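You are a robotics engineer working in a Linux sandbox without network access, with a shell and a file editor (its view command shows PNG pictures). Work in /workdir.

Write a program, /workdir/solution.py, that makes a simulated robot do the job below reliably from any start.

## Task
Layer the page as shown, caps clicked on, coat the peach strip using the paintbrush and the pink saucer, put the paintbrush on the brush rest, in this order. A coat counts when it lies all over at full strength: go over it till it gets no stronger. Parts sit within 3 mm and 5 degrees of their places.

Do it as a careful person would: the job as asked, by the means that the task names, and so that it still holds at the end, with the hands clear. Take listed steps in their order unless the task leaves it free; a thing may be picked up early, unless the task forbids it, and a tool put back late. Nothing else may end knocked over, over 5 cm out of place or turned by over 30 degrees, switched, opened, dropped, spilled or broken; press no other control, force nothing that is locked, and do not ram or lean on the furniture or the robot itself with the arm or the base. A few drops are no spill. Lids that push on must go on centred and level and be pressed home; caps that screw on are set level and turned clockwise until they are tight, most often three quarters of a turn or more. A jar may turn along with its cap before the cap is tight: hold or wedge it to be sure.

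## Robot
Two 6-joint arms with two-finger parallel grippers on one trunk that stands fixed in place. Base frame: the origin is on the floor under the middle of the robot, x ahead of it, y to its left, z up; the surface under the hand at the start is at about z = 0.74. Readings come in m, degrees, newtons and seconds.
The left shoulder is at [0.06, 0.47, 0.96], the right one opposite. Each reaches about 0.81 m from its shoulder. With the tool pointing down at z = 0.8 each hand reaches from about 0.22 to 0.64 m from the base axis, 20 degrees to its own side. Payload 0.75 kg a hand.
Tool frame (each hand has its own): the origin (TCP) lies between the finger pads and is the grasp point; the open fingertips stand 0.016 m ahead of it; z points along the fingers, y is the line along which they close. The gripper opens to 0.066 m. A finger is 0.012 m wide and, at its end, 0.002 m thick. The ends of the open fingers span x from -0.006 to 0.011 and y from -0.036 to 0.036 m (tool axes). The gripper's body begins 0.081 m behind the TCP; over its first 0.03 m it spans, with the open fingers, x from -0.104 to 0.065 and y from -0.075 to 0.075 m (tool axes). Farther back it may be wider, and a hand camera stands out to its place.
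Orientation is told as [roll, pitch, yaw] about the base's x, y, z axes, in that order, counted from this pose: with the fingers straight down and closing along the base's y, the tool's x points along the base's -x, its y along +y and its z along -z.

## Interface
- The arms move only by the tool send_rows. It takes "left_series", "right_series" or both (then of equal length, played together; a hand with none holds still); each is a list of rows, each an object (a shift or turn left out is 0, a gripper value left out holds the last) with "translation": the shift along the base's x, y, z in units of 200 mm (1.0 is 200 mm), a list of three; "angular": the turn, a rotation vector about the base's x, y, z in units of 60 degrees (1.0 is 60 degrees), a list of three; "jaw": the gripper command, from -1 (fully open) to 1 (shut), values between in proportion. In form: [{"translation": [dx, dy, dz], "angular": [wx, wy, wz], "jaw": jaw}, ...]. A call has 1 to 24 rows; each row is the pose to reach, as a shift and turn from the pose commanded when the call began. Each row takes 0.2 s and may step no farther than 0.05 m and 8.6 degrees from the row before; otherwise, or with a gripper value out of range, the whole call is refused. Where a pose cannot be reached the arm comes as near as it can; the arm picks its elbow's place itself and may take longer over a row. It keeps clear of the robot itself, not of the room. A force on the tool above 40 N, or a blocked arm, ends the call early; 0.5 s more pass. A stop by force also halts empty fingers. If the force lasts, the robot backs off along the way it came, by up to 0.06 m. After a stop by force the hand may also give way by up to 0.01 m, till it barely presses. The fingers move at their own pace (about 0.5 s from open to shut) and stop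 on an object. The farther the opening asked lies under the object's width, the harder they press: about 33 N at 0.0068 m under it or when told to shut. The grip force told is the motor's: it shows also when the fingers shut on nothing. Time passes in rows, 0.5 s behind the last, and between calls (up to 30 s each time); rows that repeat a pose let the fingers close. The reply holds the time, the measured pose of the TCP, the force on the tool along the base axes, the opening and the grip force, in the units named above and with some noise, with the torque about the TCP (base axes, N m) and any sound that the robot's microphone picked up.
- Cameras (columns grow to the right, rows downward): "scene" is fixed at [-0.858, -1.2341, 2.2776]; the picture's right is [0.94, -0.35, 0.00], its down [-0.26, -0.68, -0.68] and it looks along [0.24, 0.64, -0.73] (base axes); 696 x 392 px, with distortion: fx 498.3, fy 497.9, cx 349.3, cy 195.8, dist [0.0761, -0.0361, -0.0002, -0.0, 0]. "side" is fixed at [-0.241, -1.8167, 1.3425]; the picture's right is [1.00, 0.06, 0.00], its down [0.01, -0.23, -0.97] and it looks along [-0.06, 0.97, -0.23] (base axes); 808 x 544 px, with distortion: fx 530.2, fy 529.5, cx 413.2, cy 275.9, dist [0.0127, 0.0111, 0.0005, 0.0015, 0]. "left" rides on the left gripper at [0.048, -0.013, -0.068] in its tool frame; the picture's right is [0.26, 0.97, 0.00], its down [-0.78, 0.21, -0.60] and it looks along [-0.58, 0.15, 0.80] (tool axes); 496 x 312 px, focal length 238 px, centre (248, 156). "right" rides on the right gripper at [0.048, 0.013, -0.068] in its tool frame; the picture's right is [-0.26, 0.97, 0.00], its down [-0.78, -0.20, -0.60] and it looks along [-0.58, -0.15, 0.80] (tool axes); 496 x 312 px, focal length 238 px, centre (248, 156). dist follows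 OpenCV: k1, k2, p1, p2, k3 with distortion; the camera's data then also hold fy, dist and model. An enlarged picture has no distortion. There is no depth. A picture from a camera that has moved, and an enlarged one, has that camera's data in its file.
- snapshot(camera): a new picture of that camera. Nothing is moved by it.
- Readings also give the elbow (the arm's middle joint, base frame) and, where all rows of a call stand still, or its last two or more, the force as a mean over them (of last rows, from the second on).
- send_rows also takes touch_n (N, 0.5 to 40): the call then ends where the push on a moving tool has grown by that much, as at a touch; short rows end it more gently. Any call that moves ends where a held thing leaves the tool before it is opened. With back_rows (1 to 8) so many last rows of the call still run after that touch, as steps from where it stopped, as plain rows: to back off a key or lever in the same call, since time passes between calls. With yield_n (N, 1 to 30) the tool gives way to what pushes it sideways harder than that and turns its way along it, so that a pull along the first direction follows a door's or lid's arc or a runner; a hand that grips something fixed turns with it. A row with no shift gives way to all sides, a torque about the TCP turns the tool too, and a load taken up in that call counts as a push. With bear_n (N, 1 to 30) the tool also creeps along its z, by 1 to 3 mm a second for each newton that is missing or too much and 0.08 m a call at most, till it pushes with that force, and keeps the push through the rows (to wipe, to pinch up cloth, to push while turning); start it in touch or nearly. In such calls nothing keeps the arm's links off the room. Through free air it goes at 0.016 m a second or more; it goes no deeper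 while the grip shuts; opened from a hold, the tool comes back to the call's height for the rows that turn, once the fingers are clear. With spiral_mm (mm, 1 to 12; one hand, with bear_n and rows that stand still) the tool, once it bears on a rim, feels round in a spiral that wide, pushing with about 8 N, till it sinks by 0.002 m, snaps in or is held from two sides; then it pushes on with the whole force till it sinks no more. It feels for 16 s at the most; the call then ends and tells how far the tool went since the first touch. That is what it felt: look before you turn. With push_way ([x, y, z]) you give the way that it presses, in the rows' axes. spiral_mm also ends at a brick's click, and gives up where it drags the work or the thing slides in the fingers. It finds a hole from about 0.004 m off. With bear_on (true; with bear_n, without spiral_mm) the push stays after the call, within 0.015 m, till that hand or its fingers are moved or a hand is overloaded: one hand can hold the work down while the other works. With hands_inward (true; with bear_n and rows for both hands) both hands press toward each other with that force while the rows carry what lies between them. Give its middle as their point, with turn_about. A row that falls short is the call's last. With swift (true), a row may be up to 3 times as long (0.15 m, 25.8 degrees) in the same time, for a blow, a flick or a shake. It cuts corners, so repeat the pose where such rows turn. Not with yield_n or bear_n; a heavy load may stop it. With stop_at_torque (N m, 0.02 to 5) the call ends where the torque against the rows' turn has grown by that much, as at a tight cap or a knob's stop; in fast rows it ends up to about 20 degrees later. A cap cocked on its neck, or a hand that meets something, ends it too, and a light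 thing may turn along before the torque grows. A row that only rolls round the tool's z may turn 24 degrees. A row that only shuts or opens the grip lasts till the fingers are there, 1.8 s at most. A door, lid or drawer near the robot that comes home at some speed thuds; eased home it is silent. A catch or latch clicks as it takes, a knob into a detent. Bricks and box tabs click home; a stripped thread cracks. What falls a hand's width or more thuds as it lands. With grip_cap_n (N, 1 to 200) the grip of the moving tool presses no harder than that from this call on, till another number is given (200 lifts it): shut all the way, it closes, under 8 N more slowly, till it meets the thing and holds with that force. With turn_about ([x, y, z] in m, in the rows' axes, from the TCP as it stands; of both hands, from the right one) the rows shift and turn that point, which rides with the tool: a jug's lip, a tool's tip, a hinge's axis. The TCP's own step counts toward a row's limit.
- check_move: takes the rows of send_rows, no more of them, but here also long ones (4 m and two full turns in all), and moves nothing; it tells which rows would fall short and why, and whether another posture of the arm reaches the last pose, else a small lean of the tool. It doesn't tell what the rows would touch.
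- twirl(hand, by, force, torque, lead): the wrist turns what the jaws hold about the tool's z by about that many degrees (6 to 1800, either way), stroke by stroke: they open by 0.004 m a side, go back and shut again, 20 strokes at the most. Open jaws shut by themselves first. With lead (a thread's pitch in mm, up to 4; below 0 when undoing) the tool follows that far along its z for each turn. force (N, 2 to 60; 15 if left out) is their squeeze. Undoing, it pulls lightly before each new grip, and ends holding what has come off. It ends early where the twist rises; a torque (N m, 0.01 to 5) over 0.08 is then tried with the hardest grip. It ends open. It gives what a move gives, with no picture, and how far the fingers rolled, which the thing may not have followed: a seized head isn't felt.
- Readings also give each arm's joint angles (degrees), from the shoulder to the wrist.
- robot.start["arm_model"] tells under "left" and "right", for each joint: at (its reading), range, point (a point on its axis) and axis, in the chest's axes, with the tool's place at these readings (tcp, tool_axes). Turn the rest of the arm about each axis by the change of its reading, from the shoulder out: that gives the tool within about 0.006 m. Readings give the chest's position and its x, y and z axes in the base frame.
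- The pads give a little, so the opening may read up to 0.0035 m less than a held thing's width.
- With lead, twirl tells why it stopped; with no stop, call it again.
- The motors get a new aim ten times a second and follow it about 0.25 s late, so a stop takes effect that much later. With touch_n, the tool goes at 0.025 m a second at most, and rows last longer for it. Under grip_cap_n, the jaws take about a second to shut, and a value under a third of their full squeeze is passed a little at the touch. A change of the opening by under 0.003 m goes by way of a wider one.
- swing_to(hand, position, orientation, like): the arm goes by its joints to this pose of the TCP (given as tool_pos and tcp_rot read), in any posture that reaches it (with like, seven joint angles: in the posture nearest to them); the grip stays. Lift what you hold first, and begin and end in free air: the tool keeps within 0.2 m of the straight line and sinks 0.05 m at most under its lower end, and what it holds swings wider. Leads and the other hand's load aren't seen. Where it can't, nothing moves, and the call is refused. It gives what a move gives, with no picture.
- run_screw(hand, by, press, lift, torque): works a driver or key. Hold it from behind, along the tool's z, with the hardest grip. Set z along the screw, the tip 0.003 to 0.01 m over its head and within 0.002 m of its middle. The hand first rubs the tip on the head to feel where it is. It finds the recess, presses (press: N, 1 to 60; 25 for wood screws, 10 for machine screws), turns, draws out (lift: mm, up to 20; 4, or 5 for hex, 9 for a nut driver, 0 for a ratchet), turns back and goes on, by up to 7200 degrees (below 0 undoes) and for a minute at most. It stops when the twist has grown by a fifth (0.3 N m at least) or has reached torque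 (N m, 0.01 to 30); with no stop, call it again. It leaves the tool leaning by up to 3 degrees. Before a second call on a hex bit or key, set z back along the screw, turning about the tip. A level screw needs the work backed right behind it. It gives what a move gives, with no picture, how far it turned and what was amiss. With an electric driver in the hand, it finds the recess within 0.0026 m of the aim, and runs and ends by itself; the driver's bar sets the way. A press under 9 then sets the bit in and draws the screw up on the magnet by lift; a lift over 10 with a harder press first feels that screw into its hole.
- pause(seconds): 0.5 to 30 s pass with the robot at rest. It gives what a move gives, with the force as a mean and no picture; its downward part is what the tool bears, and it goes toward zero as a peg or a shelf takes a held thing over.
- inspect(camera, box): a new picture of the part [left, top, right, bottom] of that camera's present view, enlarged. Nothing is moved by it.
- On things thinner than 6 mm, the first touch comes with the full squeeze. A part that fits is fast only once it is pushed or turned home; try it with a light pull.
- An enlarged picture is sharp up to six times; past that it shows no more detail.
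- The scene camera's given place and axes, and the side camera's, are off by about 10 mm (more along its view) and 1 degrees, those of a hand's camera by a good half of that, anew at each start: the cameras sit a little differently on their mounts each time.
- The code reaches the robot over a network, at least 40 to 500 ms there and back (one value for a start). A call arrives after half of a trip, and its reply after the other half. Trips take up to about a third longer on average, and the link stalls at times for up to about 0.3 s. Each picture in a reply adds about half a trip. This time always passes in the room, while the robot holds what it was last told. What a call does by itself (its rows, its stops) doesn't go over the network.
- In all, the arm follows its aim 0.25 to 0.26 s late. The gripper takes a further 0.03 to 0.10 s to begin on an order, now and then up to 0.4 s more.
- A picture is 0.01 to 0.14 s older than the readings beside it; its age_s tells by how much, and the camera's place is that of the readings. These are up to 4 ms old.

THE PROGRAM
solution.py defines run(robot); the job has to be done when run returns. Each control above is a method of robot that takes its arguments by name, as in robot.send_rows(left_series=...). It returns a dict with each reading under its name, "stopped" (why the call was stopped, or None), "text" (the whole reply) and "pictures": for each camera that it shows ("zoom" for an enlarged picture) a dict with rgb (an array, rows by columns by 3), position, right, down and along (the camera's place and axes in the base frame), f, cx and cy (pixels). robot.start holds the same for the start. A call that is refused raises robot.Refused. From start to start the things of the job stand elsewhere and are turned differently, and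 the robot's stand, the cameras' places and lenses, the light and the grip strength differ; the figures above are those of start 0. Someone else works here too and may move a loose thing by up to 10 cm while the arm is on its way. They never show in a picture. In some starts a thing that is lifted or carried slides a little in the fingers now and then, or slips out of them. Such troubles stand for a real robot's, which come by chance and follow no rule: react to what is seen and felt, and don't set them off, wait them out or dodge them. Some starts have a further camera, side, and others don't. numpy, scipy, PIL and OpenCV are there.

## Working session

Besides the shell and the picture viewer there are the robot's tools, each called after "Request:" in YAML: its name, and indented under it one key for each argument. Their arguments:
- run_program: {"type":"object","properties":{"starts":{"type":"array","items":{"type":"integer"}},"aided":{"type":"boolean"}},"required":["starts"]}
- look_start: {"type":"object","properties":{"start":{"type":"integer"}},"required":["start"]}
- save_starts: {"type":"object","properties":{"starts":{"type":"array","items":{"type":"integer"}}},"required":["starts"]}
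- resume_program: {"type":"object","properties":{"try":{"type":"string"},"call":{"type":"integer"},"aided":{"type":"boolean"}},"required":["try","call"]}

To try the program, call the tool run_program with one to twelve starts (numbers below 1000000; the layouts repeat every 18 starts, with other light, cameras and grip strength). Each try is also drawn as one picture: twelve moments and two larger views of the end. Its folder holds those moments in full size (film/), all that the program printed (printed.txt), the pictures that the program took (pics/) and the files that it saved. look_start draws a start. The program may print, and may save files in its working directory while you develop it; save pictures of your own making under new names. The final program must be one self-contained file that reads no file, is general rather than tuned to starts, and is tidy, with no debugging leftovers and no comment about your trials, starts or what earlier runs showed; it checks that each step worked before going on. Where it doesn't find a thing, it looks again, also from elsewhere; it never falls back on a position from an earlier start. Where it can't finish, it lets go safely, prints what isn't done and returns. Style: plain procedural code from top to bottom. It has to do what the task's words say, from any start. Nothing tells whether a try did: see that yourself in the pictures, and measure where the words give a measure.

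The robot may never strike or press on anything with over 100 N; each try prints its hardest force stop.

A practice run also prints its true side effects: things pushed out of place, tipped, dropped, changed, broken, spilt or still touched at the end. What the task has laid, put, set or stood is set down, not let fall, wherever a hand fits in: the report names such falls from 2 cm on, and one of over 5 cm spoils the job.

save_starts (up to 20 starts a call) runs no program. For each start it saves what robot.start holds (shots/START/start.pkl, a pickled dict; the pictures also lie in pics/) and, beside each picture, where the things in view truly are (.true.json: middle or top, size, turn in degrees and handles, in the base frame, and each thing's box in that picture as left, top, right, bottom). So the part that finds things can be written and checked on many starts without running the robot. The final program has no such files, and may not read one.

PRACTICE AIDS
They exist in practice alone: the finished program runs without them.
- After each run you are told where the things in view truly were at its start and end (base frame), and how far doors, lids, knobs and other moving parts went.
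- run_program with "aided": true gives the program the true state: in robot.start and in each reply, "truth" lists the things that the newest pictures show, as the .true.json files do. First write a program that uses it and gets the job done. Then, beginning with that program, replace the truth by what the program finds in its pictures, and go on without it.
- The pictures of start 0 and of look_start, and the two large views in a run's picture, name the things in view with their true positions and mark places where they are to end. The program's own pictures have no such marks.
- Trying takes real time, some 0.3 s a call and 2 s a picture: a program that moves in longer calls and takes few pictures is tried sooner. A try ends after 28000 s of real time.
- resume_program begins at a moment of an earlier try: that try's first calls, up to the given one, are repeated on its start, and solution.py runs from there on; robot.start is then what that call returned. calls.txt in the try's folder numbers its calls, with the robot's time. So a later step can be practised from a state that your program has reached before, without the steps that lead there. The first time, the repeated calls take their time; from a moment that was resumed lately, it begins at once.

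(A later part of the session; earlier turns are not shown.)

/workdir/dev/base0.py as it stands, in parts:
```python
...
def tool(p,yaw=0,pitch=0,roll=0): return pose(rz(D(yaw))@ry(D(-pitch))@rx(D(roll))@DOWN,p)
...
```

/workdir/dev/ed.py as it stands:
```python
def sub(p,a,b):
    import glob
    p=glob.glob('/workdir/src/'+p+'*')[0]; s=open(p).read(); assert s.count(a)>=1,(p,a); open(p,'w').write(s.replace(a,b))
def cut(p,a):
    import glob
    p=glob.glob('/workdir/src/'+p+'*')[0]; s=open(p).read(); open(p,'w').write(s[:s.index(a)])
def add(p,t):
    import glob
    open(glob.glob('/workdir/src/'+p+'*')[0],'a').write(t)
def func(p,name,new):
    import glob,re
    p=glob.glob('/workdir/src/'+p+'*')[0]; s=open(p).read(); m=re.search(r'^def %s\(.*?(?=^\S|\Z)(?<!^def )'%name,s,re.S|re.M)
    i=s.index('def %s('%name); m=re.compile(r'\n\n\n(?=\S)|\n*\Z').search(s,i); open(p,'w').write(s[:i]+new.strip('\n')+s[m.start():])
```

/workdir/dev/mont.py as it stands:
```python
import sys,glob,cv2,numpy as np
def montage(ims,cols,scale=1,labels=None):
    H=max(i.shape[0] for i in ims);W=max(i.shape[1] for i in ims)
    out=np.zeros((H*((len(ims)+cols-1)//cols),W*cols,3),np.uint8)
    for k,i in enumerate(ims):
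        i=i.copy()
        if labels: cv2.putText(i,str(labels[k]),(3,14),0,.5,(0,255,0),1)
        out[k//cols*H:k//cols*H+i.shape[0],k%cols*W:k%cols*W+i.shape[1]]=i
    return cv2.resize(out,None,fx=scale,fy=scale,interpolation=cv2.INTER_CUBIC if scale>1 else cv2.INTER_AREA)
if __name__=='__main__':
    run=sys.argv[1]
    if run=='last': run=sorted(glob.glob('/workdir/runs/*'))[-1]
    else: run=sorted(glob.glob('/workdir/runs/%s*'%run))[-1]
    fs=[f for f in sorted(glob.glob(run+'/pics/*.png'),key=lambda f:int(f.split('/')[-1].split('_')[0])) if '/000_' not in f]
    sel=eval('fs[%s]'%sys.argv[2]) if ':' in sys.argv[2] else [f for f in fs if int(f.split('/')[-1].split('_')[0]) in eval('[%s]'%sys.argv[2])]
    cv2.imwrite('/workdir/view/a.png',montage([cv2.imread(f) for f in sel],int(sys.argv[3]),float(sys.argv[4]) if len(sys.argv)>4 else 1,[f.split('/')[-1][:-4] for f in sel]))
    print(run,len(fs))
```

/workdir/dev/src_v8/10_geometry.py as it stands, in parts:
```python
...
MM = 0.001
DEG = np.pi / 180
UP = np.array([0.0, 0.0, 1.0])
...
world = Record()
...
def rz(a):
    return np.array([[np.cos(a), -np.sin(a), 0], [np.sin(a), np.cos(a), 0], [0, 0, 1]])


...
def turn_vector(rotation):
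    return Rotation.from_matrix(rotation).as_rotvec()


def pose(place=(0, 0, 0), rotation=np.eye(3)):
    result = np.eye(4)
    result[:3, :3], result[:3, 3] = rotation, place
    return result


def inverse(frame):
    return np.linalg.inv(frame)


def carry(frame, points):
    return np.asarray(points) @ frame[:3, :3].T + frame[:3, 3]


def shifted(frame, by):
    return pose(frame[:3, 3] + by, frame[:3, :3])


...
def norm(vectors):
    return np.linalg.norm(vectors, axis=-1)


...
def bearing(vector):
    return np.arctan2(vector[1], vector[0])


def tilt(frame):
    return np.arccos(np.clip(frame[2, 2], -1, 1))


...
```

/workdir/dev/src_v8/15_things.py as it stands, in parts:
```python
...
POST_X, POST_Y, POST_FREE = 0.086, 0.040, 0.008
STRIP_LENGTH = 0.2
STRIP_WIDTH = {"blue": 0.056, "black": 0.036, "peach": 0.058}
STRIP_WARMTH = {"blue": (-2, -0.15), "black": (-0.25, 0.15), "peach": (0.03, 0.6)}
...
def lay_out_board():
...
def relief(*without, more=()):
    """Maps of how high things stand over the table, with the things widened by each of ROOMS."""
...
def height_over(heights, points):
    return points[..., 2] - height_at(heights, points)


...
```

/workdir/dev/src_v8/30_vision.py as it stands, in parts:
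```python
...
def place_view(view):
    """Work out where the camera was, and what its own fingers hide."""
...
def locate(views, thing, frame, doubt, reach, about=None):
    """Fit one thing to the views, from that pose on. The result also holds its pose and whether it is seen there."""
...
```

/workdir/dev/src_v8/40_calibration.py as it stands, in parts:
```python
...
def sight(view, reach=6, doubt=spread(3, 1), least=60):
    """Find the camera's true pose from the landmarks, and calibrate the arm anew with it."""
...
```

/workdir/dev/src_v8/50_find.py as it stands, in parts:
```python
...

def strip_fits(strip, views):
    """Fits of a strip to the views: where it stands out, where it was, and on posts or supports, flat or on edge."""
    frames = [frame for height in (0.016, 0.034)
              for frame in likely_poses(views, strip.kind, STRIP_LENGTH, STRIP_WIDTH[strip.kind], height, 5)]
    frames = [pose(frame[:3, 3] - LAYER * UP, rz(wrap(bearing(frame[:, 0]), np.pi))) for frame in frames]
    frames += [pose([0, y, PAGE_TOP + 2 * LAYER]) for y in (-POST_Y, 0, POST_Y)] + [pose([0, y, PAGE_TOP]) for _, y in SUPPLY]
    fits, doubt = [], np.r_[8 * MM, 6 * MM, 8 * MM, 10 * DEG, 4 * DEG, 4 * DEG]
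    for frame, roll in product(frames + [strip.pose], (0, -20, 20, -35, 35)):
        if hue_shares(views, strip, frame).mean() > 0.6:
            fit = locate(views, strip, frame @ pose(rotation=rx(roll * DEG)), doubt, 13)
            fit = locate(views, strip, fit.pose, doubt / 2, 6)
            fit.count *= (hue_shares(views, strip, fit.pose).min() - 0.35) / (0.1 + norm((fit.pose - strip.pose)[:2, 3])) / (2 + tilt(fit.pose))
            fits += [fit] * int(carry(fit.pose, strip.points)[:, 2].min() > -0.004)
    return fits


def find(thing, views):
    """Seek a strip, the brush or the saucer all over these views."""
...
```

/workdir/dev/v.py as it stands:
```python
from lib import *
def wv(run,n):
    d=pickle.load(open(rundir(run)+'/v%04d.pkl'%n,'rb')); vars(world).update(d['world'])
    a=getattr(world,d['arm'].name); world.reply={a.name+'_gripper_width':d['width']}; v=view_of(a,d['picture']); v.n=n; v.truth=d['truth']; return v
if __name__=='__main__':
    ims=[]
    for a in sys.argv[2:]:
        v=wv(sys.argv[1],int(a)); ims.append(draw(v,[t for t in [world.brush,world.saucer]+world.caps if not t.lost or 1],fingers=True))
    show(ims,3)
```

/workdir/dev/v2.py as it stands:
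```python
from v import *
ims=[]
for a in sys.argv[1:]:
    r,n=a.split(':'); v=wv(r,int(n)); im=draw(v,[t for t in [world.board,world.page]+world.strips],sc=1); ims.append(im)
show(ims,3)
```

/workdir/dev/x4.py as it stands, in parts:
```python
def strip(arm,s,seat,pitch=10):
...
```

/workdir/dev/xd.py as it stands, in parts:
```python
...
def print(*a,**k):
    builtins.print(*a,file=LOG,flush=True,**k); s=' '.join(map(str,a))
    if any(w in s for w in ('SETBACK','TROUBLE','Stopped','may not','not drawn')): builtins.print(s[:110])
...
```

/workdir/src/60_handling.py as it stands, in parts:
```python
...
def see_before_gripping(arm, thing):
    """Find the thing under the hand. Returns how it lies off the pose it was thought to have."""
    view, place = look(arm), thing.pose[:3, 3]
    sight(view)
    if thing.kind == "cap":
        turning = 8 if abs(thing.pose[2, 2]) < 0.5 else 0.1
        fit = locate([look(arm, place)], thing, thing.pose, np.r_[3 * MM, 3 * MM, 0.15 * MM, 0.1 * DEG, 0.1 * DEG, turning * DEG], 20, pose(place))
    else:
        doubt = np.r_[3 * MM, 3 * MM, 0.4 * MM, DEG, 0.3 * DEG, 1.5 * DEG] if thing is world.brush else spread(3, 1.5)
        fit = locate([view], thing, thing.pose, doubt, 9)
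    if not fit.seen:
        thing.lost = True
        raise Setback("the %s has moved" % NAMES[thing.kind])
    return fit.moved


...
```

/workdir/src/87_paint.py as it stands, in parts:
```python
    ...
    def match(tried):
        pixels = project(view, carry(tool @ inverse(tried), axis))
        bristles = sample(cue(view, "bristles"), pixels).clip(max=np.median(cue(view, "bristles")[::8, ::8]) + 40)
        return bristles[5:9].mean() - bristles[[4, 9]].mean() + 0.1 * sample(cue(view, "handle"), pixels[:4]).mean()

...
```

Request:
run_program:
  starts: [71,60,56,57,59,64,68]
  aided: true

```text
start 71: the program ran to its end; ended at 305 s after 160 calls; force stops 0; side effects: none; picture: runs/074_start71/film.png
truly, at the start (base frame, m): blue strip middle [0.44, 0.175, 0.763], turned -90.0 degrees; blue strip middle [0.44, -0.2, 0.763], turned -90.0 degrees; black strip middle [0.44, 0.255, 0.763], turned -90.0 degrees; black strip middle [0.44, 0.325, 0.763], turned -90.0 degrees; peach strip middle [0.44, 0.088, 0.763], turned -90.0 degrees; post cap middle [0.323, -0.524, 0.746], turned 4.0 degrees; post cap middle [0.293, -0.374, 0.755], turned 114.0 degrees; post cap middle [0.555, -0.486, 0.746], turned 33.0 degrees; post cap middle [0.363, -0.53, 0.746], turned -10.0 degrees; paintbrush middle [0.314, -0.316, 0.756], turned 102.0 degrees; pink saucer middle [0.508, -0.412, 0.755], turned 165.0 degrees; brush rest top [0.415, -0.285, 0.765], turned 90.0 degrees; paintbrush bristles middle [0.293, -0.214, 0.754], turned to 0.1 degrees (shut -45.0, open 45.0); journal with brass posts middle [0.44, -0.05, 0.765], turned -90.0 degrees; brown work board middle [0.44, -0.05, 0.755], turned -90.0 degrees
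truly, at the end (base frame, m): blue strip middle [0.44, -0.01, 0.763], turned -90.0 degrees; blue strip middle [0.439, -0.091, 0.763], turned -90.0 degrees; black strip middle [0.45, 0.235, 0.76], turned -90.0 degrees; black strip middle [0.44, -0.011, 0.767], turned -90.0 degrees; peach strip middle [0.44, 0.088, 0.763], turned -90.0 degrees; post cap middle [0.323, -0.524, 0.746], turned 4.0 degrees; post cap middle [0.293, -0.374, 0.755], turned 114.0 degrees; post cap middle [0.555, -0.486, 0.746], turned 33.0 degrees; post cap middle [0.363, -0.53, 0.746], turned -10.0 degrees; paintbrush middle [0.479, -0.577, 0.747], turned 15.0 degrees; pink saucer middle [0.508, -0.412, 0.755], turned 165.0 degrees; brush rest top [0.415, -0.285, 0.765], turned 90.0 degrees; paintbrush bristles middle [0.58, -0.55, 0.746], turned to 0.1 degrees (shut -45.0, open 45.0)
truly, parts that move: paintbrush bristles turns from -45 (shut) to 45 (open) degrees: 0.1 at the start, 0.1 to 0.1 on the way, 0.1 at the end
[117] SETBACK something has slipped from the fingers
[152] SETBACK the fingers missed the black strip
[159] TROUBLE no arm can bring the black strip to its place
Stopped: no arm can bring the black strip to its place. Not done: laying the black layer; laying the peach lay

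start 60: the program ran to its end; ended at 899 s after 499 calls; force stops 0; side effects: none; picture: runs/074_start60/film.png
truly, at the start (base frame, m): blue strip middle [0.49, 0.225, 0.763], turned -90.0 degrees; blue strip middle [0.49, -0.15, 0.763], turned -90.0 degrees; black strip middle [0.49, 0.305, 0.763], turned -90.0 degrees; black strip middle [0.49, 0.375, 0.763], turned -90.0 degrees; peach strip middle [0.49, 0.138, 0.763], turned -90.0 degrees; post cap middle [0.325, -0.012, 0.746], turned 132.0 degrees; post cap middle [0.351, -0.262, 0.755], turned 68.0 degrees; post cap middle [0.482, -0.477, 0.746], turned -176.0 degrees; post cap middle [0.361, -0.354, 0.755], turned 15.0 degrees; post cap middle [0.469, -0.222, 0.755], turned 47.0 degrees; post cap middle [0.376, -0.481, 0.746], turned -81.0 degrees; paintbrush middle [0.449, -0.259, 0.761], turned 94.0 degrees; pink saucer middle [0.596, -0.29, 0.755], turned 135.0 degrees; brush rest top [0.465, -0.235, 0.765], turned 90.0 degrees; paintbrush bristles middle [0.442, -0.155, 0.771], turned to 0.1 degrees (shut -45.0, open 45.0); journal with brass posts middle [0.49, 0.0, 0.765], turned -90.0 degrees
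truly, at the end (base frame, m): blue strip middle [0.489, 0.039, 0.763], turned -90.0 degrees; blue strip middle [0.49, -0.041, 0.763], turned -90.0 degrees; black strip middle [0.49, 0.039, 0.767], turned -90.0 degrees; black strip middle [0.489, -0.041, 0.767], turned -90.0 degrees; peach strip middle [0.489, -0.001, 0.771], turned -90.0 degrees; post cap middle [0.576, 0.04, 0.776], turned 78.0 degrees; post cap middle [0.403, -0.04, 0.776], turned 145.0 degrees; post cap middle [0.404, 0.04, 0.776], turned -88.0 degrees; post cap middle [0.403, 0.0, 0.78], turned 123.0 degrees; post cap middle [0.575, -0.04, 0.776], turned 117.0 degrees; post cap middle [0.575, 0.0, 0.78], turned 11.0 degrees; paintbrush middle [0.467, -0.234, 0.77], turned 0.0 degrees; pink saucer middle [0.596, -0.29, 0.755], turned 135.0 degrees; brush rest top [0.465, -0.235, 0.765], turned 90.0 degrees; paintbrush bristles middle [0.571, -0.235, 0.771], turned to 0.1 degrees (shut -45.0, open 45.0)
truly, parts that move: paintbrush bristles turns from -45 (shut) to 45 (open) degrees: 0.1 at the start, -17.1 to 0.1 on the way, 0.1 at the end
[174] SETBACK the peach strip doesn't go over its posts

start 56: the program ran to its end; ended at 813 s after 468 calls; force stops 0; side effects: none; picture: runs/074_start56/film.png
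truly, at the start (base frame, m): blue strip middle [0.49, 0.225, 0.763], turned -90.0 degrees; blue strip middle [0.49, -0.15, 0.763], turned -90.0 degrees; black strip middle [0.49, 0.305, 0.763], turned -90.0 degrees; black strip middle [0.49, 0.375, 0.763], turned -90.0 degrees; peach strip middle [0.49, 0.138, 0.763], turned -90.0 degrees; post cap middle [0.347, 0.003, 0.755], turned 123.0 degrees; post cap middle [0.363, -0.404, 0.755], turned -13.0 degrees; post cap middle [0.506, -0.407, 0.755], turned -1.0 degrees; post cap middle [0.639, -0.155, 0.755], turned -166.0 degrees; post cap middle [0.322, -0.111, 0.746], turned 43.0 degrees; post cap middle [0.442, -0.213, 0.755], turned -42.0 degrees; paintbrush middle [0.401, -0.204, 0.764], turned -145.0 degrees; pink saucer middle [0.616, -0.378, 0.755], turned 93.0 degrees; brush rest top [0.465, -0.235, 0.765], turned 90.0 degrees; paintbrush bristles middle [0.316, -0.264, 0.749], turned to 0.1 degrees (shut -45.0, open 45.0); journal with brass posts middle [0.49, 0.0, 0.765], turned -90.0 degrees
truly, at the end (base frame, m): blue strip middle [0.49, 0.039, 0.763], turned -90.0 degrees; blue strip middle [0.489, -0.041, 0.763], turned -90.0 degrees; black strip middle [0.49, 0.039, 0.767], turned -90.0 degrees; black strip middle [0.489, -0.041, 0.767], turned -90.0 degrees; peach strip middle [0.49, -0.001, 0.771], turned -90.0 degrees; post cap middle [0.575, 0.039, 0.776], turned 155.0 degrees; post cap middle [0.575, -0.001, 0.78], turned 66.0 degrees; post cap middle [0.403, -0.041, 0.776], turned 40.0 degrees; post cap middle [0.575, -0.041, 0.776], turned -143.0 degrees; post cap middle [0.403, -0.001, 0.78], turned 84.0 degrees; post cap middle [0.403, 0.039, 0.776], turned 38.0 degrees; paintbrush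 middle [0.467, -0.235, 0.77], turned 0.0 degrees; pink saucer middle [0.616, -0.378, 0.755], turned 92.0 degrees; brush rest top [0.465, -0.235, 0.765], turned 90.0 degrees; paintbrush bristles middle [0.571, -0.235, 0.772], turned to 0.1 degrees (shut -45.0, open 45.0)
truly, parts that move: paintbrush bristles turns from -45 (shut) to 45 (open) degrees: 0.1 at the start, -34.5 to 0.1 on the way, 0.1 at the end
[336] SETBACK the paintbrush has moved

start 57: the program ran to its end; ended at 1219 s after 593 calls; force stops 0; side effects: none; picture: runs/074_start57/film.png
truly, at the start (base frame, m): blue strip middle [0.54, 0.275, 0.763], turned -90.0 degrees; blue strip middle [0.54, -0.1, 0.763], turned -90.0 degrees; black strip middle [0.54, 0.355, 0.763], turned -90.0 degrees; black strip middle [0.54, 0.425, 0.763], turned -90.0 degrees; peach strip middle [0.54, 0.188, 0.763], turned -90.0 degrees; post cap middle [0.555, -0.377, 0.747], turned 3.0 degrees; post cap middle [0.545, -0.157, 0.755], turned 103.0 degrees; post cap middle [0.36, -0.288, 0.746], turned 61.0 degrees; post cap middle [0.416, -0.14, 0.755], turned 175.0 degrees; post cap middle [0.621, -0.222, 0.755], turned -116.0 degrees; paintbrush middle [0.517, -0.187, 0.756], turned -36.0 degrees; pink saucer middle [0.665, -0.299, 0.755], turned 25.0 degrees; brush rest top [0.515, -0.185, 0.765], turned 90.0 degrees; journal with brass posts middle [0.54, 0.05, 0.765], turned -90.0 degrees; brown work board middle [0.54, 0.05, 0.755], turned -90.0 degrees
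truly, at the end (base frame, m): blue strip middle [0.539, 0.091, 0.763], turned -90.0 degrees; blue strip middle [0.539, 0.01, 0.763], turned -90.0 degrees; black strip middle [0.539, 0.091, 0.767], turned -90.0 degrees; black strip middle [0.539, 0.011, 0.767], turned -90.0 degrees; peach strip middle [0.539, 0.051, 0.771], turned -90.0 degrees; post cap middle [0.453, 0.051, 0.78], turned 157.0 degrees; post cap middle [0.625, 0.051, 0.78], turned -15.0 degrees; post cap middle [0.625, 0.011, 0.776], turned -134.0 degrees; post cap middle [0.453, 0.091, 0.776], turned 76.0 degrees; post cap middle [0.625, 0.091, 0.776], turned -177.0 degrees; post cap middle [0.453, 0.011, 0.776], turned -75.0 degrees; paintbrush middle [0.515, -0.184, 0.771], turned 0.0 degrees; pink saucer middle [0.665, -0.298, 0.755], turned 25.0 degrees; brush rest top [0.515, -0.185, 0.765], turned 90.0 degrees
truly, parts that move: paintbrush bristles turns from -45 (shut) to 45 (open) degrees: 0.1 at the start, -23.4 to 0.1 on the way, 0.1 at the end
[218] SETBACK the cap sits badly in the fingers

start 59: the program ran to its end; ended at 1313 s after 681 calls; force stops 0; side effects: none; picture: runs/074_start59/film.png
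truly, at the start (base frame, m): blue strip middle [0.49, 0.325, 0.763], turned -90.0 degrees; blue strip middle [0.49, -0.05, 0.763], turned -90.0 degrees; black strip middle [0.49, 0.405, 0.763], turned -90.0 degrees; black strip middle [0.49, 0.475, 0.763], turned -90.0 degrees; peach strip middle [0.49, 0.238, 0.763], turned -90.0 degrees; post cap middle [0.35, -0.151, 0.755], turned -38.0 degrees; post cap middle [0.459, -0.158, 0.755], turned 164.0 degrees; post cap middle [0.345, -0.277, 0.755], turned -168.0 degrees; post cap middle [0.635, -0.116, 0.755], turned 89.0 degrees; post cap middle [0.476, 0.0, 0.755], turned -128.0 degrees; paintbrush middle [0.573, -0.146, 0.756], turned -142.0 degrees; pink saucer middle [0.522, -0.335, 0.752], turned 40.0 degrees; brush rest top [0.465, -0.135, 0.765], turned 90.0 degrees; journal with brass posts middle [0.49, 0.1, 0.765], turned -90.0 degrees; brown work board middle [0.49, 0.1, 0.755], turned -90.0 degrees; paintbrush bristles middle [0.491, -0.211, 0.754], turned to 0.1 degrees (shut -45.0, open 45.0)
truly, at the end (base frame, m): blue strip middle [0.49, 0.14, 0.763], turned -90.0 degrees; blue strip middle [0.49, 0.061, 0.763], turned -90.0 degrees; black strip middle [0.489, 0.141, 0.767], turned -90.0 degrees; black strip middle [0.49, 0.061, 0.767], turned -90.0 degrees; peach strip middle [0.489, 0.101, 0.771], turned -90.0 degrees; post cap middle [0.575, 0.061, 0.776], turned -13.0 degrees; post cap middle [0.403, 0.141, 0.776], turned -177.0 degrees; post cap middle [0.575, 0.101, 0.78], turned -122.0 degrees; post cap middle [0.403, 0.061, 0.776], turned -51.0 degrees; post cap middle [0.403, 0.101, 0.78], turned 156.0 degrees; post cap middle [0.575, 0.141, 0.776], turned -142.0 degrees; paintbrush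 middle [0.467, -0.133, 0.77], turned 0.0 degrees; pink saucer middle [0.524, -0.336, 0.752], turned 38.0 degrees; brush rest top [0.465, -0.135, 0.765], turned 90.0 degrees
truly, parts that move: paintbrush bristles turns from -45 (shut) to 45 (open) degrees: 0.1 at the start, -25.5 to 0.1 on the way, 0.1 at the end

start 64: the program ran to its end; ended at 1016 s after 542 calls; force stops 0; side effects: none; picture: runs/074_start64/film.png
truly, at the start (base frame, m): blue strip middle [0.49, 0.325, 0.763], turned -90.0 degrees; blue strip middle [0.49, -0.05, 0.763], turned -90.0 degrees; black strip middle [0.49, 0.405, 0.763], turned -90.0 degrees; black strip middle [0.49, 0.475, 0.763], turned -90.0 degrees; peach strip middle [0.49, 0.238, 0.763], turned -90.0 degrees; post cap middle [0.605, -0.196, 0.755], turned 157.0 degrees; post cap middle [0.307, -0.286, 0.746], turned 145.0 degrees; post cap middle [0.426, -0.168, 0.755], turned 41.0 degrees; post cap middle [0.363, 0.017, 0.755], turned -173.0 degrees; post cap middle [0.557, 0.001, 0.755], turned -44.0 degrees; post cap middle [0.322, -0.182, 0.746], turned -65.0 degrees; paintbrush middle [0.467, -0.135, 0.77], turned 0.0 degrees; pink saucer middle [0.441, -0.41, 0.746], turned -107.0 degrees; brush rest top [0.465, -0.135, 0.765], turned 90.0 degrees; journal with brass posts middle [0.49, 0.1, 0.765], turned -90.0 degrees; brown work board middle [0.49, 0.1, 0.755], turned -90.0 degrees
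truly, at the end (base frame, m): blue strip middle [0.489, 0.14, 0.763], turned -90.0 degrees; blue strip middle [0.49, 0.061, 0.763], turned -90.0 degrees; black strip middle [0.489, 0.141, 0.767], turned -90.0 degrees; black strip middle [0.49, 0.061, 0.767], turned -90.0 degrees; peach strip middle [0.489, 0.1, 0.771], turned -90.0 degrees; post cap middle [0.403, 0.06, 0.776], turned -174.0 degrees; post cap middle [0.575, 0.1, 0.78], turned -147.0 degrees; post cap middle [0.403, 0.14, 0.776], turned 1.0 degrees; post cap middle [0.575, 0.14, 0.776], turned -123.0 degrees; post cap middle [0.575, 0.06, 0.776], turned -10.0 degrees; post cap middle [0.403, 0.1, 0.78], turned -44.0 degrees; paintbrush middle [0.468, -0.134, 0.77], turned 0.0 degrees; pink saucer middle [0.441, -0.41, 0.746], turned -107.0 degrees; brush rest top [0.465, -0.135, 0.765], turned 90.0 degrees
truly, parts that move: paintbrush bristles turns from -45 (shut) to 45 (open) degrees: 0.1 at the start, -18.4 to 0.1 on the way, 0.1 at the end
[275] SETBACK the cap has moved

start 68: the program ran to its end; ended at 893 s after 510 calls; force stops 0; side effects: none; picture: runs/074_start68/film.png
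truly, at the start (base frame, m): blue strip middle [0.44, 0.375, 0.763], turned -90.0 degrees; blue strip middle [0.44, 0.0, 0.763], turned -90.0 degrees; black strip middle [0.44, 0.455, 0.763], turned -90.0 degrees; black strip middle [0.44, 0.525, 0.763], turned -90.0 degrees; peach strip middle [0.44, 0.288, 0.763], turned -90.0 degrees; post cap middle [0.256, -0.195, 0.746], turned -147.0 degrees; post cap middle [0.39, -0.261, 0.755], turned -16.0 degrees; post cap middle [0.309, -0.262, 0.755], turned -159.0 degrees; post cap middle [0.314, -0.056, 0.755], turned 66.0 degrees; post cap middle [0.299, -0.203, 0.755], turned -5.0 degrees; post cap middle [0.584, 0.015, 0.755], turned 67.0 degrees; paintbrush middle [0.417, -0.085, 0.77], turned 0.0 degrees; pink saucer middle [0.508, -0.239, 0.755], turned -80.0 degrees; brush rest top [0.415, -0.085, 0.765], turned 90.0 degrees; paintbrush bristles middle [0.522, -0.085, 0.771], turned to 0.1 degrees (shut -45.0, open 45.0); journal with brass posts middle [0.44, 0.15, 0.765], turned -90.0 degrees
truly, at the end (base frame, m): blue strip middle [0.439, 0.19, 0.763], turned -90.0 degrees; blue strip middle [0.44, 0.109, 0.763], turned -90.0 degrees; black strip middle [0.44, 0.189, 0.767], turned -90.0 degrees; black strip middle [0.439, 0.109, 0.767], turned -90.0 degrees; peach strip middle [0.439, 0.149, 0.771], turned -90.0 degrees; post cap middle [0.353, 0.19, 0.776], turned 116.0 degrees; post cap middle [0.353, 0.15, 0.78], turned 27.0 degrees; post cap middle [0.525, 0.15, 0.78], turned -106.0 degrees; post cap middle [0.525, 0.19, 0.776], turned 69.0 degrees; post cap middle [0.353, 0.11, 0.776], turned 71.0 degrees; post cap middle [0.525, 0.11, 0.776], turned 28.0 degrees; paintbrush middle [0.415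, -0.085, 0.77], turned 0.0 degrees; pink saucer middle [0.508, -0.239, 0.755], turned -80.0 degrees; brush rest top [0.415, -0.085, 0.765], turned 90.0 degrees; journal with brass posts middle [0.439, 0.15, 0.765], turned -90.0 degrees; brown work board middle [0.44, 0.15, 0.755], turned -90.0 degrees
truly, parts that move: paintbrush bristles turns from -45 (shut) to 45 (open) degrees: 0.1 at the start, -16.6 to 0.1 on the way, 0.1 at the end
[203] SETBACK the fingers missed the cap
```

```bash
cd /workdir; grep -v "CKPT\| T shown" runs/074_start71/log.txt | awk -F'[][]' '$2>=96' | cut -c1-150; cd dev; python3 v2.py 074_start71:122 074_start71:124 074_start71:147 074_start71:155 074_start71:157 074_start71:159 2>&1 | tail -3; ls ../runs/074_start71/v01*
```

```text
[96]   settle 1.1 mm 6
[100]   grip blue [-0.3 -0.3  0.3 -0.8  0.2 -0.3]
[106]   settle 2.7 mm 6
  [107] let go [-29.3  39.   40.8] F [-3.0, 4.2, 0.1] None w 0.0554 9.5
[110]   loc move_strip blue [-2.5 -0.6 -1.8  0.2  0.1  0.3] 94 0.79 True
[110] STEP lay_layer [1] t=192
[110] TAKE left black [  0 305  21] tilt 0 yaw 0 pitch 10 w 0.049999999999999996 score 6.63
[112]   loc see_before_g black [-0.7 -0.4 -0.4 -0.3 -0.3 -0.2] 126 0.89 True
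[113]   settle 0.5 mm 0
[114]   settle 0.9 mm 0
[115]   held 0.0355 [ 1.5 -0.   1.   0.3 -0.3  0.2]
  [116] STOPPED stopped in row 9 (left hand): the held thing left the tool; the commanded pose is now the measured one
[117] SETBACK something has slipped from the fingers
  [119] sight left True [ 0.1  0.5 -1.5  0.2 -0.   0.1] left [-0.   0.6 -1.   0.1 -0.   0.1]
  [121] sight left True [-0.3  1.6 -1.8  0.4 -0.1  0. ] left [ 0.7  1.4 -1.4  0.3 -0.2  0. ]
[124] FIND black True [  9 286  16] 0 19
[124] TAKE left black [  0 375  21] tilt 0 yaw 0 pitch 0 w 0.049999999999999996 score 6.50
[127]   loc see_before_g black [-0.5  0.3 -0.7 -0.4 -0.2 -0.2] 130 0.88 True
[128]   settle 0.6 mm 0
[130]   settle 1.0 mm 1
[131]   held 0.0355 [-1.1  0.6  1.2  0.4 -0.2  0.2]
  [133] sight left True [ 1.6  0.   0.5 -0.1 -0.4 -0.2] left [ 1.3 -0.1  0.3 -0.1 -0.3 -0.1]
[133]   grip black [-0.2 -0.4  0.2  0.1  0.4 -0.6]
[139]   settle 0.9 mm 6
  [140] let go [-67.4  38.6  41.3] F [1.1, -1.4, 2.7] None w 0.0355 8.5
  [143] sight left True [-1.3 -0.9  0.3 -0.2  0.2  0.1] left [-1.  -0.6  0.3 -0.2  0.2  0.1]
[143]   loc move_strip black [ 0.6 -1.1 -0.8 -0.4 -0.4 -0. ] 128 0.87 True
[143] TAKE left black [  9 286  16] tilt 18 yaw 0 pitch 0 w 0.049999999999999996 score 6.21
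  [145] sight left True [ 0.4  1.3 -0.8  0.1 -0.2 -0.1] left [ 0.4  0.9 -0.8  0.1 -0.2 -0.1]
[145]   loc see_before_g black [ 3.1 -0.5 -3.8  1.2 -0.4  0. ] 108 0.79 True
[146]   settle 1.2 mm 0
[148]   settle 2.8 mm 1
  [150] let go [-11.6 285.5  24.9] F [-0.8, 0.3, 3.6] [-1.05, 0.3, 2.77] w 0.0222 1.3
[152] SETBACK the fingers missed the black strip
  [156] sight left True [ 0.7  0.2 -2.   0.3 -0.4 -0. ] left [ 1.1  0.2 -2.   0.3 -0.5 -0. ]
[159] FIND black True [  9 288  10] 0 27
[159] TROUBLE no arm can bring the black strip to its place
[159] STEP withdraw [] t=290
    d=pickle.load(open(rundir(run)+'/v%04d.pkl'%n,'rb')); vars(world).update(d['world'])
                  ~~~~^^^^^^^^^^^^^^^^^^^^^^^^^^^^^^^^^
FileNotFoundError: [Errno 2] No such file or directory: '/workdir/runs/074_start71/v0122.pkl'
../runs/074_start71/v0100.pkl
../runs/074_start71/v0110.pkl
../runs/074_start71/v0112.pkl
../runs/074_start71/v0119.pkl
../runs/074_start71/v0121.pkl
../runs/074_start71/v0124.pkl
../runs/074_start71/v0127.pkl
../runs/074_start71/v0133.pkl
../runs/074_start71/v0143.pkl
../runs/074_start71/v0145.pkl
../runs/074_start71/v0154.pkl
../runs/074_start71/v0156.pkl
../runs/074_start71/v0159.pkl
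```

```bash
cd /workdir/dev; python3 v2.py 074_start71:119 074_start71:124 074_start71:145 074_start71:154 074_start71:156 074_start71:159 2>&1 | tail -3; python3 - <<'E'
from v import *
for n in (124,145,154,159):
    v=wv('074_start71',n); print(n,[t for t in v.truth if t['name']=='black strip'])
E
```

```text
124 [{'name': 'black strip', 'centre': [0.449, 0.235, 0.76], 'size': [0.036, 0.2, 0.004], 'yaw': -90.0, 'tilt': 30, 'foot_top_z': [0.749, 0.77]}, {'name': 'black strip', 'centre': [0.44, 0.325, 0.763], 'size': [0.036, 0.2, 0.004], 'yaw': -90.0, 'tilt': 0, 'foot_top_z': [0.761, 0.765]}]
145 [{'name': 'black strip', 'centre': [0.449, 0.235, 0.76], 'size': [0.036, 0.2, 0.004], 'yaw': -90.0, 'tilt': 30, 'foot_top_z': [0.749, 0.77]}, {'name': 'black strip', 'centre': [0.44, -0.011, 0.767], 'size': [0.036, 0.2, 0.004], 'yaw': -90.0, 'tilt': 0, 'foot_top_z': [0.765, 0.769]}]
154 [{'name': 'black strip', 'centre': [0.45, 0.235, 0.76], 'size': [0.036, 0.2, 0.004], 'yaw': -90.0, 'tilt': 31, 'foot_top_z': [0.749, 0.771]}, {'name': 'black strip', 'centre': [0.44, -0.011, 0.767], 'size': [0.036, 0.2, 0.004], 'yaw': -90.0, 'tilt': 0, 'foot_top_z': [0.765, 0.769]}]
159 [{'name': 'black strip', 'centre': [0.45, 0.235, 0.76], 'size': [0.036, 0.2, 0.004], 'yaw': -90.0, 'tilt': 31, 'foot_top_z': [0.749, 0.771]}, {'name': 'black strip', 'centre': [0.44, -0.011, 0.767], 'size': [0.036, 0.2, 0.004], 'yaw': -90.0, 'tilt': 0, 'foot_top_z': [0.765, 0.769]}]
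```

View /workdir/view/a.png

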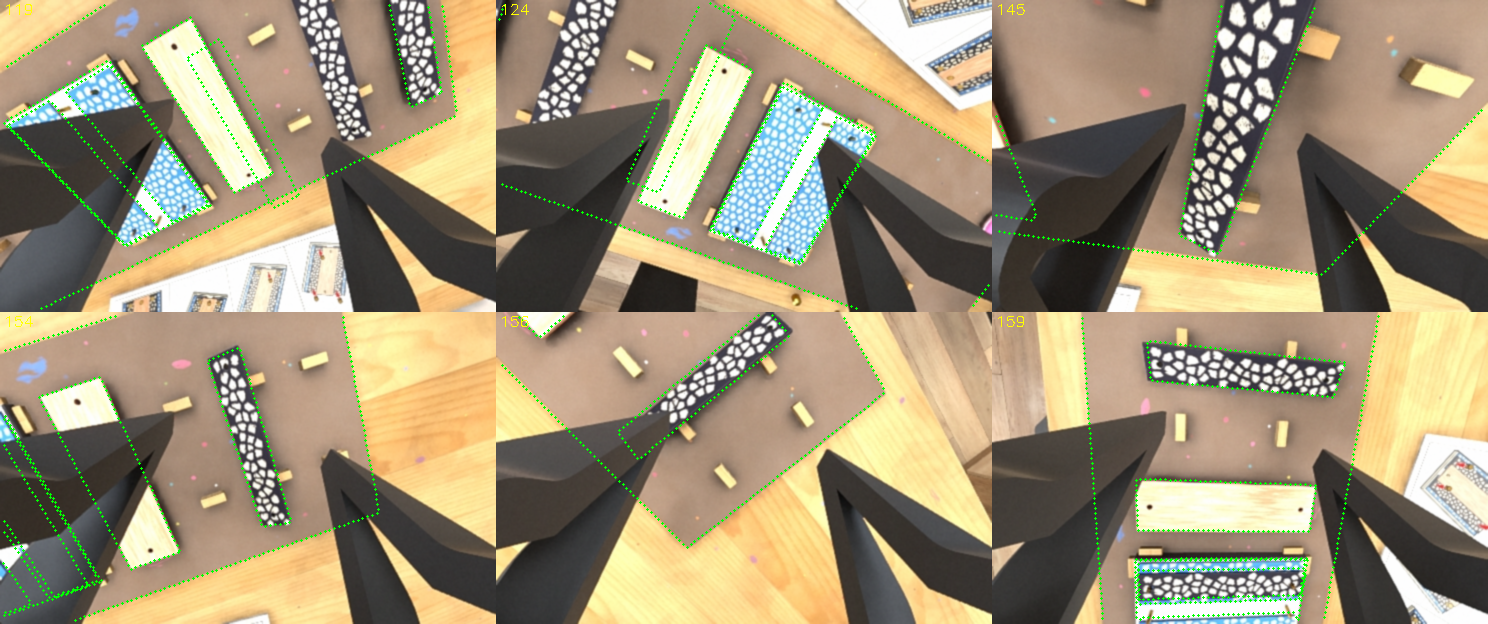

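```bash
cd /workdir/dev; cat t55.py; python3 - <<'E'
from v import *
for n in (124,127,145,154):
    v=wv('074_start71',n); s=world.strips[2]
    print(n,(s.pose[:3,3]*1e3).round(1),(turn_vector(s.pose[:3,:3])/DEG).round(1),'tool',(v.tool[:3,3]*1e3).round(1),v.tool[:3,2].round(2))
E
```

```text
from v import *
import re,lib
for d in sorted(glob.glob('/workdir/runs/066*')):
    r=d.split('/')[-1]; print(r)
    for l in open(d+'/log.txt'):
        m=re.match(r'\[(\d+)\]\s+(loc see_before_g|loc move_strip|grip) (blue|black|peach) (\[.*?\])(.*)',l)
        if not m: continue
        n=int(m[1]); v=wv(r,n); arm=v.arm; sight(v); old=np.array(m[4][1:-1].split(),float)
        if m[2]=='grip':
            g=arm.grip; lib.where=lambda a: v.tool
            fit_grip(arm,v,[g],pose(),np.array([3 * MM, 0.6 * MM, 3 * MM, DEG, 4 * DEG, DEG])); new=six(difference(inverse(g),inverse(arm.grip))); seen=True; sh=0
        else:
            s=min([s for s in world.strips if s.kind==m[3]],key=lambda s:abs(s.pose[1,3]-v.tool[1,3]))
            fr=s.pose if 'before' in m[2] else pose([0,.04*np.round(s.pose[1,3]/.04),.021+.004*['blue','black','peach'].index(m[3])])
            f=locate([v],s,fr,spread(3,1.5),9); new=six(difference(fr,f.pose)); seen=f.seen; sh=f.share
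        if abs(new-old).max()>.6 or not seen or abs(new).max()>3: print('  ',n,m[2],m[3],old,new.round(1),seen,round(sh,2),m[5])
124 [ 31.3 166.4  45.6] [0.6 0.1 0.3] tool [ 36.8 113.7 224. ] [ 0.41  0.09 -0.91]
127 [  9.3 286.5  16. ] [18.7  0.  -0.1] tool [-67.5 375.9  72.9] [ 0.01 -0.   -1.  ]
145 [  9.3 286.5  16. ] [18.7  0.  -0.1] tool [-17.9 288.2  61.3] [ 0.01 -0.   -1.  ]
154 [ 12.4 287.2  12.2] [19.9 -0.4 -0.2] tool [-12.1 269.5 192.9] [-0.36  0.21 -0.91]
```

```bash
cd /workdir/dev; cat xdx.py; grep -H "FIND \(blue\|black\|peach\)" ../runs/0[67]*/log.txt | cut -c9-100
```

```text
DBG.only=3; DBG.most=60
DBG.drops={1:.8,0:.68,2:.97,3:.75,4:.7}
_take4=take
def take(plan):
    _take4(plan)
    if plan.thing.kind in STRIP_WIDTH and sys._getframe(1).f_code.co_name=='move_strip' and DBG.drops:
        f=DBG.drops.pop(world.strips.index(plan.thing),0) if abs(plan.seat[1,3])<.05 else 0
        if f:
            arm=plan.arm; a=where(arm); b=shifted(plan.seat@arm.grip,(0.05-plan.seat[2,3])*UP)
            g=pose(a[:3,3]*(1-f)+b[:3,3]*f,b[:3,:3]); g[2,3]=b[2,3]; g[0,3]+=.004
            travel(arm,g); say('DROP',plan.thing.kind,f); set_jaw(arm,WIDEST); move(arm,shifted(g,.015*UP))
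            r=world.robot.snapshot(camera='scene')
            for t in r['truth']:
                if plan.thing.kind in t['name'] and 'strip' in t['name']: say('   truth',((np.array(t['centre'])-DBG.J)*1e3).round(),t.get('yaw'),t.get('tilt'))
            set_jaw(arm,0)
def fix():
    old=dict(vars(world)); lay_out_board(); f=world.fixtures; vars(world).update(old); world.fixtures=f; world.bare=None; world.rounds=0
    for s in world.strips: s.points=block((STRIP_LENGTH, STRIP_WIDTH[s.kind], LAYER), 0.012)
DBG.fix=fix
066_start42/log.txt:[140] FIND black True [18 40 32] 0 6
066_start42/log.txt:[215] FIND black True [  1 -40  26] 0 7
066_start42/log.txt:[232] FIND black True [ 0 28 33] 7 22
066_start47/log.txt:[82] FIND blue True [  0 -44  30] -3 5
066_start48/log.txt:[142] FIND black True [  1 -40  24] 0 4
066_start53/log.txt:[145] FIND black True [  0 -40  23] 0 0
067_start44/log.txt:[83] FIND blue True [ 4 74 21] -1 24
068_start44/log.txt:[82] FIND blue True [ 3 74 21] 1 23
069_start44/log.txt:[84] FIND blue True [ 3 71 21] 0 0
069_start44/log.txt:[121] FIND blue True [  4 -84  23] 0 3
069_start44/log.txt:[159] FIND black True [ 3 67 24] 0 3
069_start44/log.txt:[190] FIND black True [ 5 79 12] 0 11
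070_start44/log.txt:[82] FIND blue True [ 5 77 19] 0 22
071_start44/log.txt:[82] FIND blue True [ 4 77 20] 0 22
071_start44/log.txt:[115] FIND blue True [  1 138  22] 1 1
071_start44/log.txt:[149] FIND blue True [  4 -76  22] 1 2
071_start44/log.txt:[187] FIND black True [ 3 48 32] 0 29
071_start44/log.txt:[207] FIND black True [ -1 137  20] 0 1
071_start44/log.txt:[238] FIND black True [ 3 78 18] 0 32
071_start44/log.txt:[257] FIND black True [ -3 136  20] 0 0
071_start44/log.txt:[288] FIND peach True [ 3 72 23] 0 30
071_start44/log.txt:[307] FIND peach True [ -2 137  21] 0 1
072_start58/log.txt:[90] FIND blue True [ -3 224  23] 0 2
072_start58/log.txt:[177] FIND black True [-33  65  24] 2 2
074_start60/log.txt:[186] FIND peach True [  0 139  22] 0 1
074_start71/log.txt:[124] FIND black True [  9 286  16] 0 19
074_start71/log.txt:[159] FIND black True [  9 288  10] 0 27
```

```bash
cd /workdir/dev; cat > e3.py <<'E'
from ed import *
sub('50','''def strip_fits(strip, views):''','''def low_edge(strip, frame):
    """The middle of the strip's lower long edge, in its own frame."""
    return pose([0, -np.sign(frame[2, 1]) * STRIP_WIDTH[strip.kind] / 2, 0])


def fit_aslant(strip, views, frame):
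    """Fit a strip that leans on something, with its lower edge on the ground."""
    edge = frame @ low_edge(strip, frame)
    gaps = height_over(relief(strip, *world.posts)[0], carry(edge, np.linspace([-0.1, 0, 0], [0.1, 0, 0], 11)))
    frame, edge = (shifted(each, -np.median(gaps) * UP) for each in (frame, edge))
    doubt = np.r_[4 * MM, 4 * MM, 0.2 * MM, 12 * DEG, DEG, 2 * DEG]
    return locate(views, strip, frame, doubt, 9, pose(edge[:3, 3], rz(bearing(edge[:, 0]))))


def strip_fits(strip, views):''')
sub('50','''            fit = locate(views, strip, fit.pose, doubt / 2, 6)
''','''            fit = fit_aslant(strip, views, fit.pose) if tilt(fit.pose) > ASLANT else locate(views, strip, fit.pose, doubt / 2, 6)
''')
sub('60','''    else:
        doubt = np.r_[3 * MM, 3 * MM, 0.4 * MM, DEG, 0.3 * DEG, 1.5 * DEG]''','''    elif thing.kind in STRIP_WIDTH and tilt(thing.pose) > ASLANT:
        fit = fit_aslant(thing, [view], thing.pose)
    else:
        doubt = np.r_[3 * MM, 3 * MM, 0.4 * MM, DEG, 0.3 * DEG, 1.5 * DEG]''')
sub('60','''    return fit.moved
''','''    return fit.pose @ inverse(thing.pose)
''')
sub('15','''STRIP_LENGTH = 0.2
''','''STRIP_LENGTH, ASLANT = 0.2, 13 * DEG
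''')
E
python3 e3.py; cat lib.py | head -30; cat > t63.py <<'E'
from v import *
import re,time
TJ=pickle.load(open('truth18.pkl','rb'))
for d in sorted(glob.glob('/workdir/runs/0[67]*')):
    r=d.split('/')[-1]
    if r[:3] in('068','069','070') or r<'066' or not glob.glob(d+'/log.txt') or (sys.argv[1:] and r[:3] not in sys.argv[1:]): continue
    for l in open(d+'/log.txt'):
        m=re.match(r'\[(\d+)\] FIND (blue|black|peach) True (.*)',l)
        if not m: continue
        n=int(m[1]); ns=[k for k in sorted(int(f[-8:-4]) for f in glob.glob(d+'/v*.pkl')) if k<=n][-3:]
        vs=[wv(r,k) for k in ns]; arm=vs[-1].arm; sight(vs[-1])
        for v in vs: v.arm=arm; place_view(v)
        s=[s for s in world.strips if s.lost and s.kind==m[2]][0]
        old=dict(vars(world)); lay_out_board(); f=world.fixtures; vars(world).update(old); world.fixtures=f
        t0=time.time(); ok=find(s,vs); J=np.array(TJ[int(r.split('start')[1])%18][1])
        T=[(((np.array(t['centre'])-J)*1e3).round(),t['yaw'],t['tilt']) for v in vs for t in v.truth or [] if t['name']==m[2]+' strip']
        c=carry(s.pose,[0,0,.002])*1e3; T=min(T,key=lambda t:norm(t[0]-c)) if T else None
        print(r,n,m[2],'old',m[3],'new',ok,c.round(),round(tilt(s.pose)/DEG),'true',T,'%.0fs'%(time.time()-t0))
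E
python3 t63.py
```

```text
import glob,json,pickle,sys,time,__main__
exec(''.join(open(f).read() for f in sorted(glob.glob('/workdir/src/*.py'))))
import sys,types
_m=types.ModuleType('rec'); _m.Record=Record; Record.__module__='rec'; sys.modules['rec']=_m
from mont import montage
def heading(f): return bearing(f[:,0])
np.set_printoptions(precision=4,suppress=True,linewidth=200)
def draw(view,things,covers=None,sc=1,fingers=False,reach=3):
    im=cv2.resize(view.rgb[...,::-1].clip(0,255).astype(np.uint8),None,fx=sc,fy=sc,interpolation=cv2.INTER_CUBIC)
    for t in things:
        for u in outline(view,carry(t.pose,t.points),5/sc)[1]: cv2.circle(im,tuple(np.int32((u+.5)*sc)),0 if sc>1 else 1,(0,255,0),-1)
        if covers is not None:
            for u in trace(view,t,t.pose,reach,covers)[1]: cv2.circle(im,tuple(np.int32((u+.5)*sc)),1,(0,0,255),-1)
    if fingers: e=cv2.Canny(cv2.resize(view.fingers.astype(np.uint8)*255,None,fx=sc,fy=sc),50,100)>0; im[e]=(255,0,255)
    cv2.putText(im,str(getattr(view,'n','')),(3,14),0,.5,(0,255,255),1)
    return im
def rundir(run): return (glob.glob('/workdir/runs/%s'%run) or sorted(glob.glob('/workdir/runs/%s*'%run)))[-1]
def loadview(run,n,arm=None):
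    d=pickle.load(open(rundir(run)+'/v%04d.pkl'%n,'rb'))
    if d.get('world'): vars(world).update(d['world'])
    a=arm or d['arm']; vars(a).setdefault('held',None); world.reply={a.name+'_gripper_width':d['width']}; v=view_of(a,d['picture']); v.n=n; v.truth=d['truth']; return v
def nums(run): return [int(f[-8:-4]) for f in sorted(glob.glob(rundir(run)+'/v*.pkl'))]
def show(ims,cols=3,sc=1,name='a'): cv2.imwrite('/workdir/view/%s.png'%name,montage(ims,cols,sc))
def showcal(arm): print(arm.name,'off',(arm.offsets/DEG).round(2),'sh',arm.shoulder.round(4),'mount',((arm.mount-arm.told_mount)[:3,3]*1e3).round(1),(turn_vector(arm.mount[:3,:3]@arm.told_mount[:3,:3].T)/DEG).round(2))
def six(d): return np.r_[d[:3]*1e3,d[3:]/DEG].round(2)
066_start42 140 black old [18 40 32] 0 6 new True [18. 40. 34.] 6 true (array([18., 40., 34.]), -90.0, 4) 6s
066_start42 215 black old [  1 -40  26] 0 7 new True [  1. -40.  26.] 2 true (array([  0., -39.,  27.]), -90.0, 0) 7s
066_start42 232 black old [ 0 28 33] 7 22 new True [ 0. 29. 34.] 22 true (array([-1., 30., 33.]), -83.0, 22) 7s
066_start47 82 blue old [  0 -44  30] -3 5 new True [ -1. -44.  33.] 5 true (array([ -1., -44.,  32.]), -93.0, 5) 7s
066_start48 142 black old [  1 -40  24] 0 4 new True [  1. -40.  26.] 4 true (array([  1., -41.,  27.]), -90.0, 0) 7s
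066_start53 145 black old [  0 -40  23] 0 0 new True [  0. -40.  26.] 4 true (array([  0., -40.,  27.]), -90.0, 0) 7s
067_start44 83 blue old [ 4 74 21] -1 24 new True [ 4. 75. 22.] 24 true (array([ 4., 74., 22.]), -91.0, 23) 6s
071_start44 82 blue old [ 4 77 20] 0 22 new True [ 4. 77. 22.] 23 true (array([ 4., 77., 21.]), -90.0, 22) 6s
071_start44 115 blue old [  1 138  22] 1 1 new True [  1. 138.  24.] 1 true (array([  1., 138.,  23.]), -89.0, 0) 6s
071_start44 149 blue old [  4 -76  22] 1 2 new True [  4. -75.  25.] 3 true (array([  3., -75.,  23.]), -90.0, 1) 5s
071_start44 187 black old [ 3 48 32] 0 29 new True [ 3. 49. 35.] 29 true (array([ 3., 49., 35.]), -90.0, 27) 6s
071_start44 207 black old [ -1 137  20] 0 1 new True [ -1. 137.  22.] 1 true (array([ -1., 137.,  23.]), -90.0, 0) 6s
071_start44 238 black old [ 3 78 18] 0 32 new True [ 3. 79. 18.] 31 true (array([ 3., 79., 20.]), -90.0, 31) 5s
071_start44 257 black old [ -3 136  20] 0 0 new True [ -3. 136.  22.] 0 true (array([ -3., 136.,  23.]), -90.0, 0) 6s
071_start44 288 peach old [ 3 72 23] 0 30 new True [ 3. 73. 25.] 30 true (array([ 3., 73., 25.]), -90.0, 29) 8s
071_start44 307 peach old [ -2 137  21] 0 1 new True [ -2. 137.  23.] 1 true (array([ -2., 137.,  23.]), -90.0, 0) 7s
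072_start58 90 blue old [ -3 224  23] 0 2 new True [ -3. 224.  25.] 2 true (array([ -3., 225.,  23.]), -90.0, 0) 5s
072_start58 177 black old [-33  65  24] 2 2 new True [-33.  66.  29.] 3 true (array([-33.,  63.,  27.]), -90.0, 0) 6s
074_start60 186 peach old [  0 139  22] 0 1 new True [ -0. 139.  24.] 1 true (array([  0., 139.,  23.]), -90.0, 0) 6s
074_start71 124 black old [  9 286  16] 0 19 new True [  9. 286.  17.] 20 true (array([  9., 285.,  20.]), -90.0, 30) 6s
074_start71 159 black old [  9 288  10] 0 27 new True [  7. 288.   5.] 19 true (array([ 10., 285.,  20.]), -90.0, 31) 6s
```

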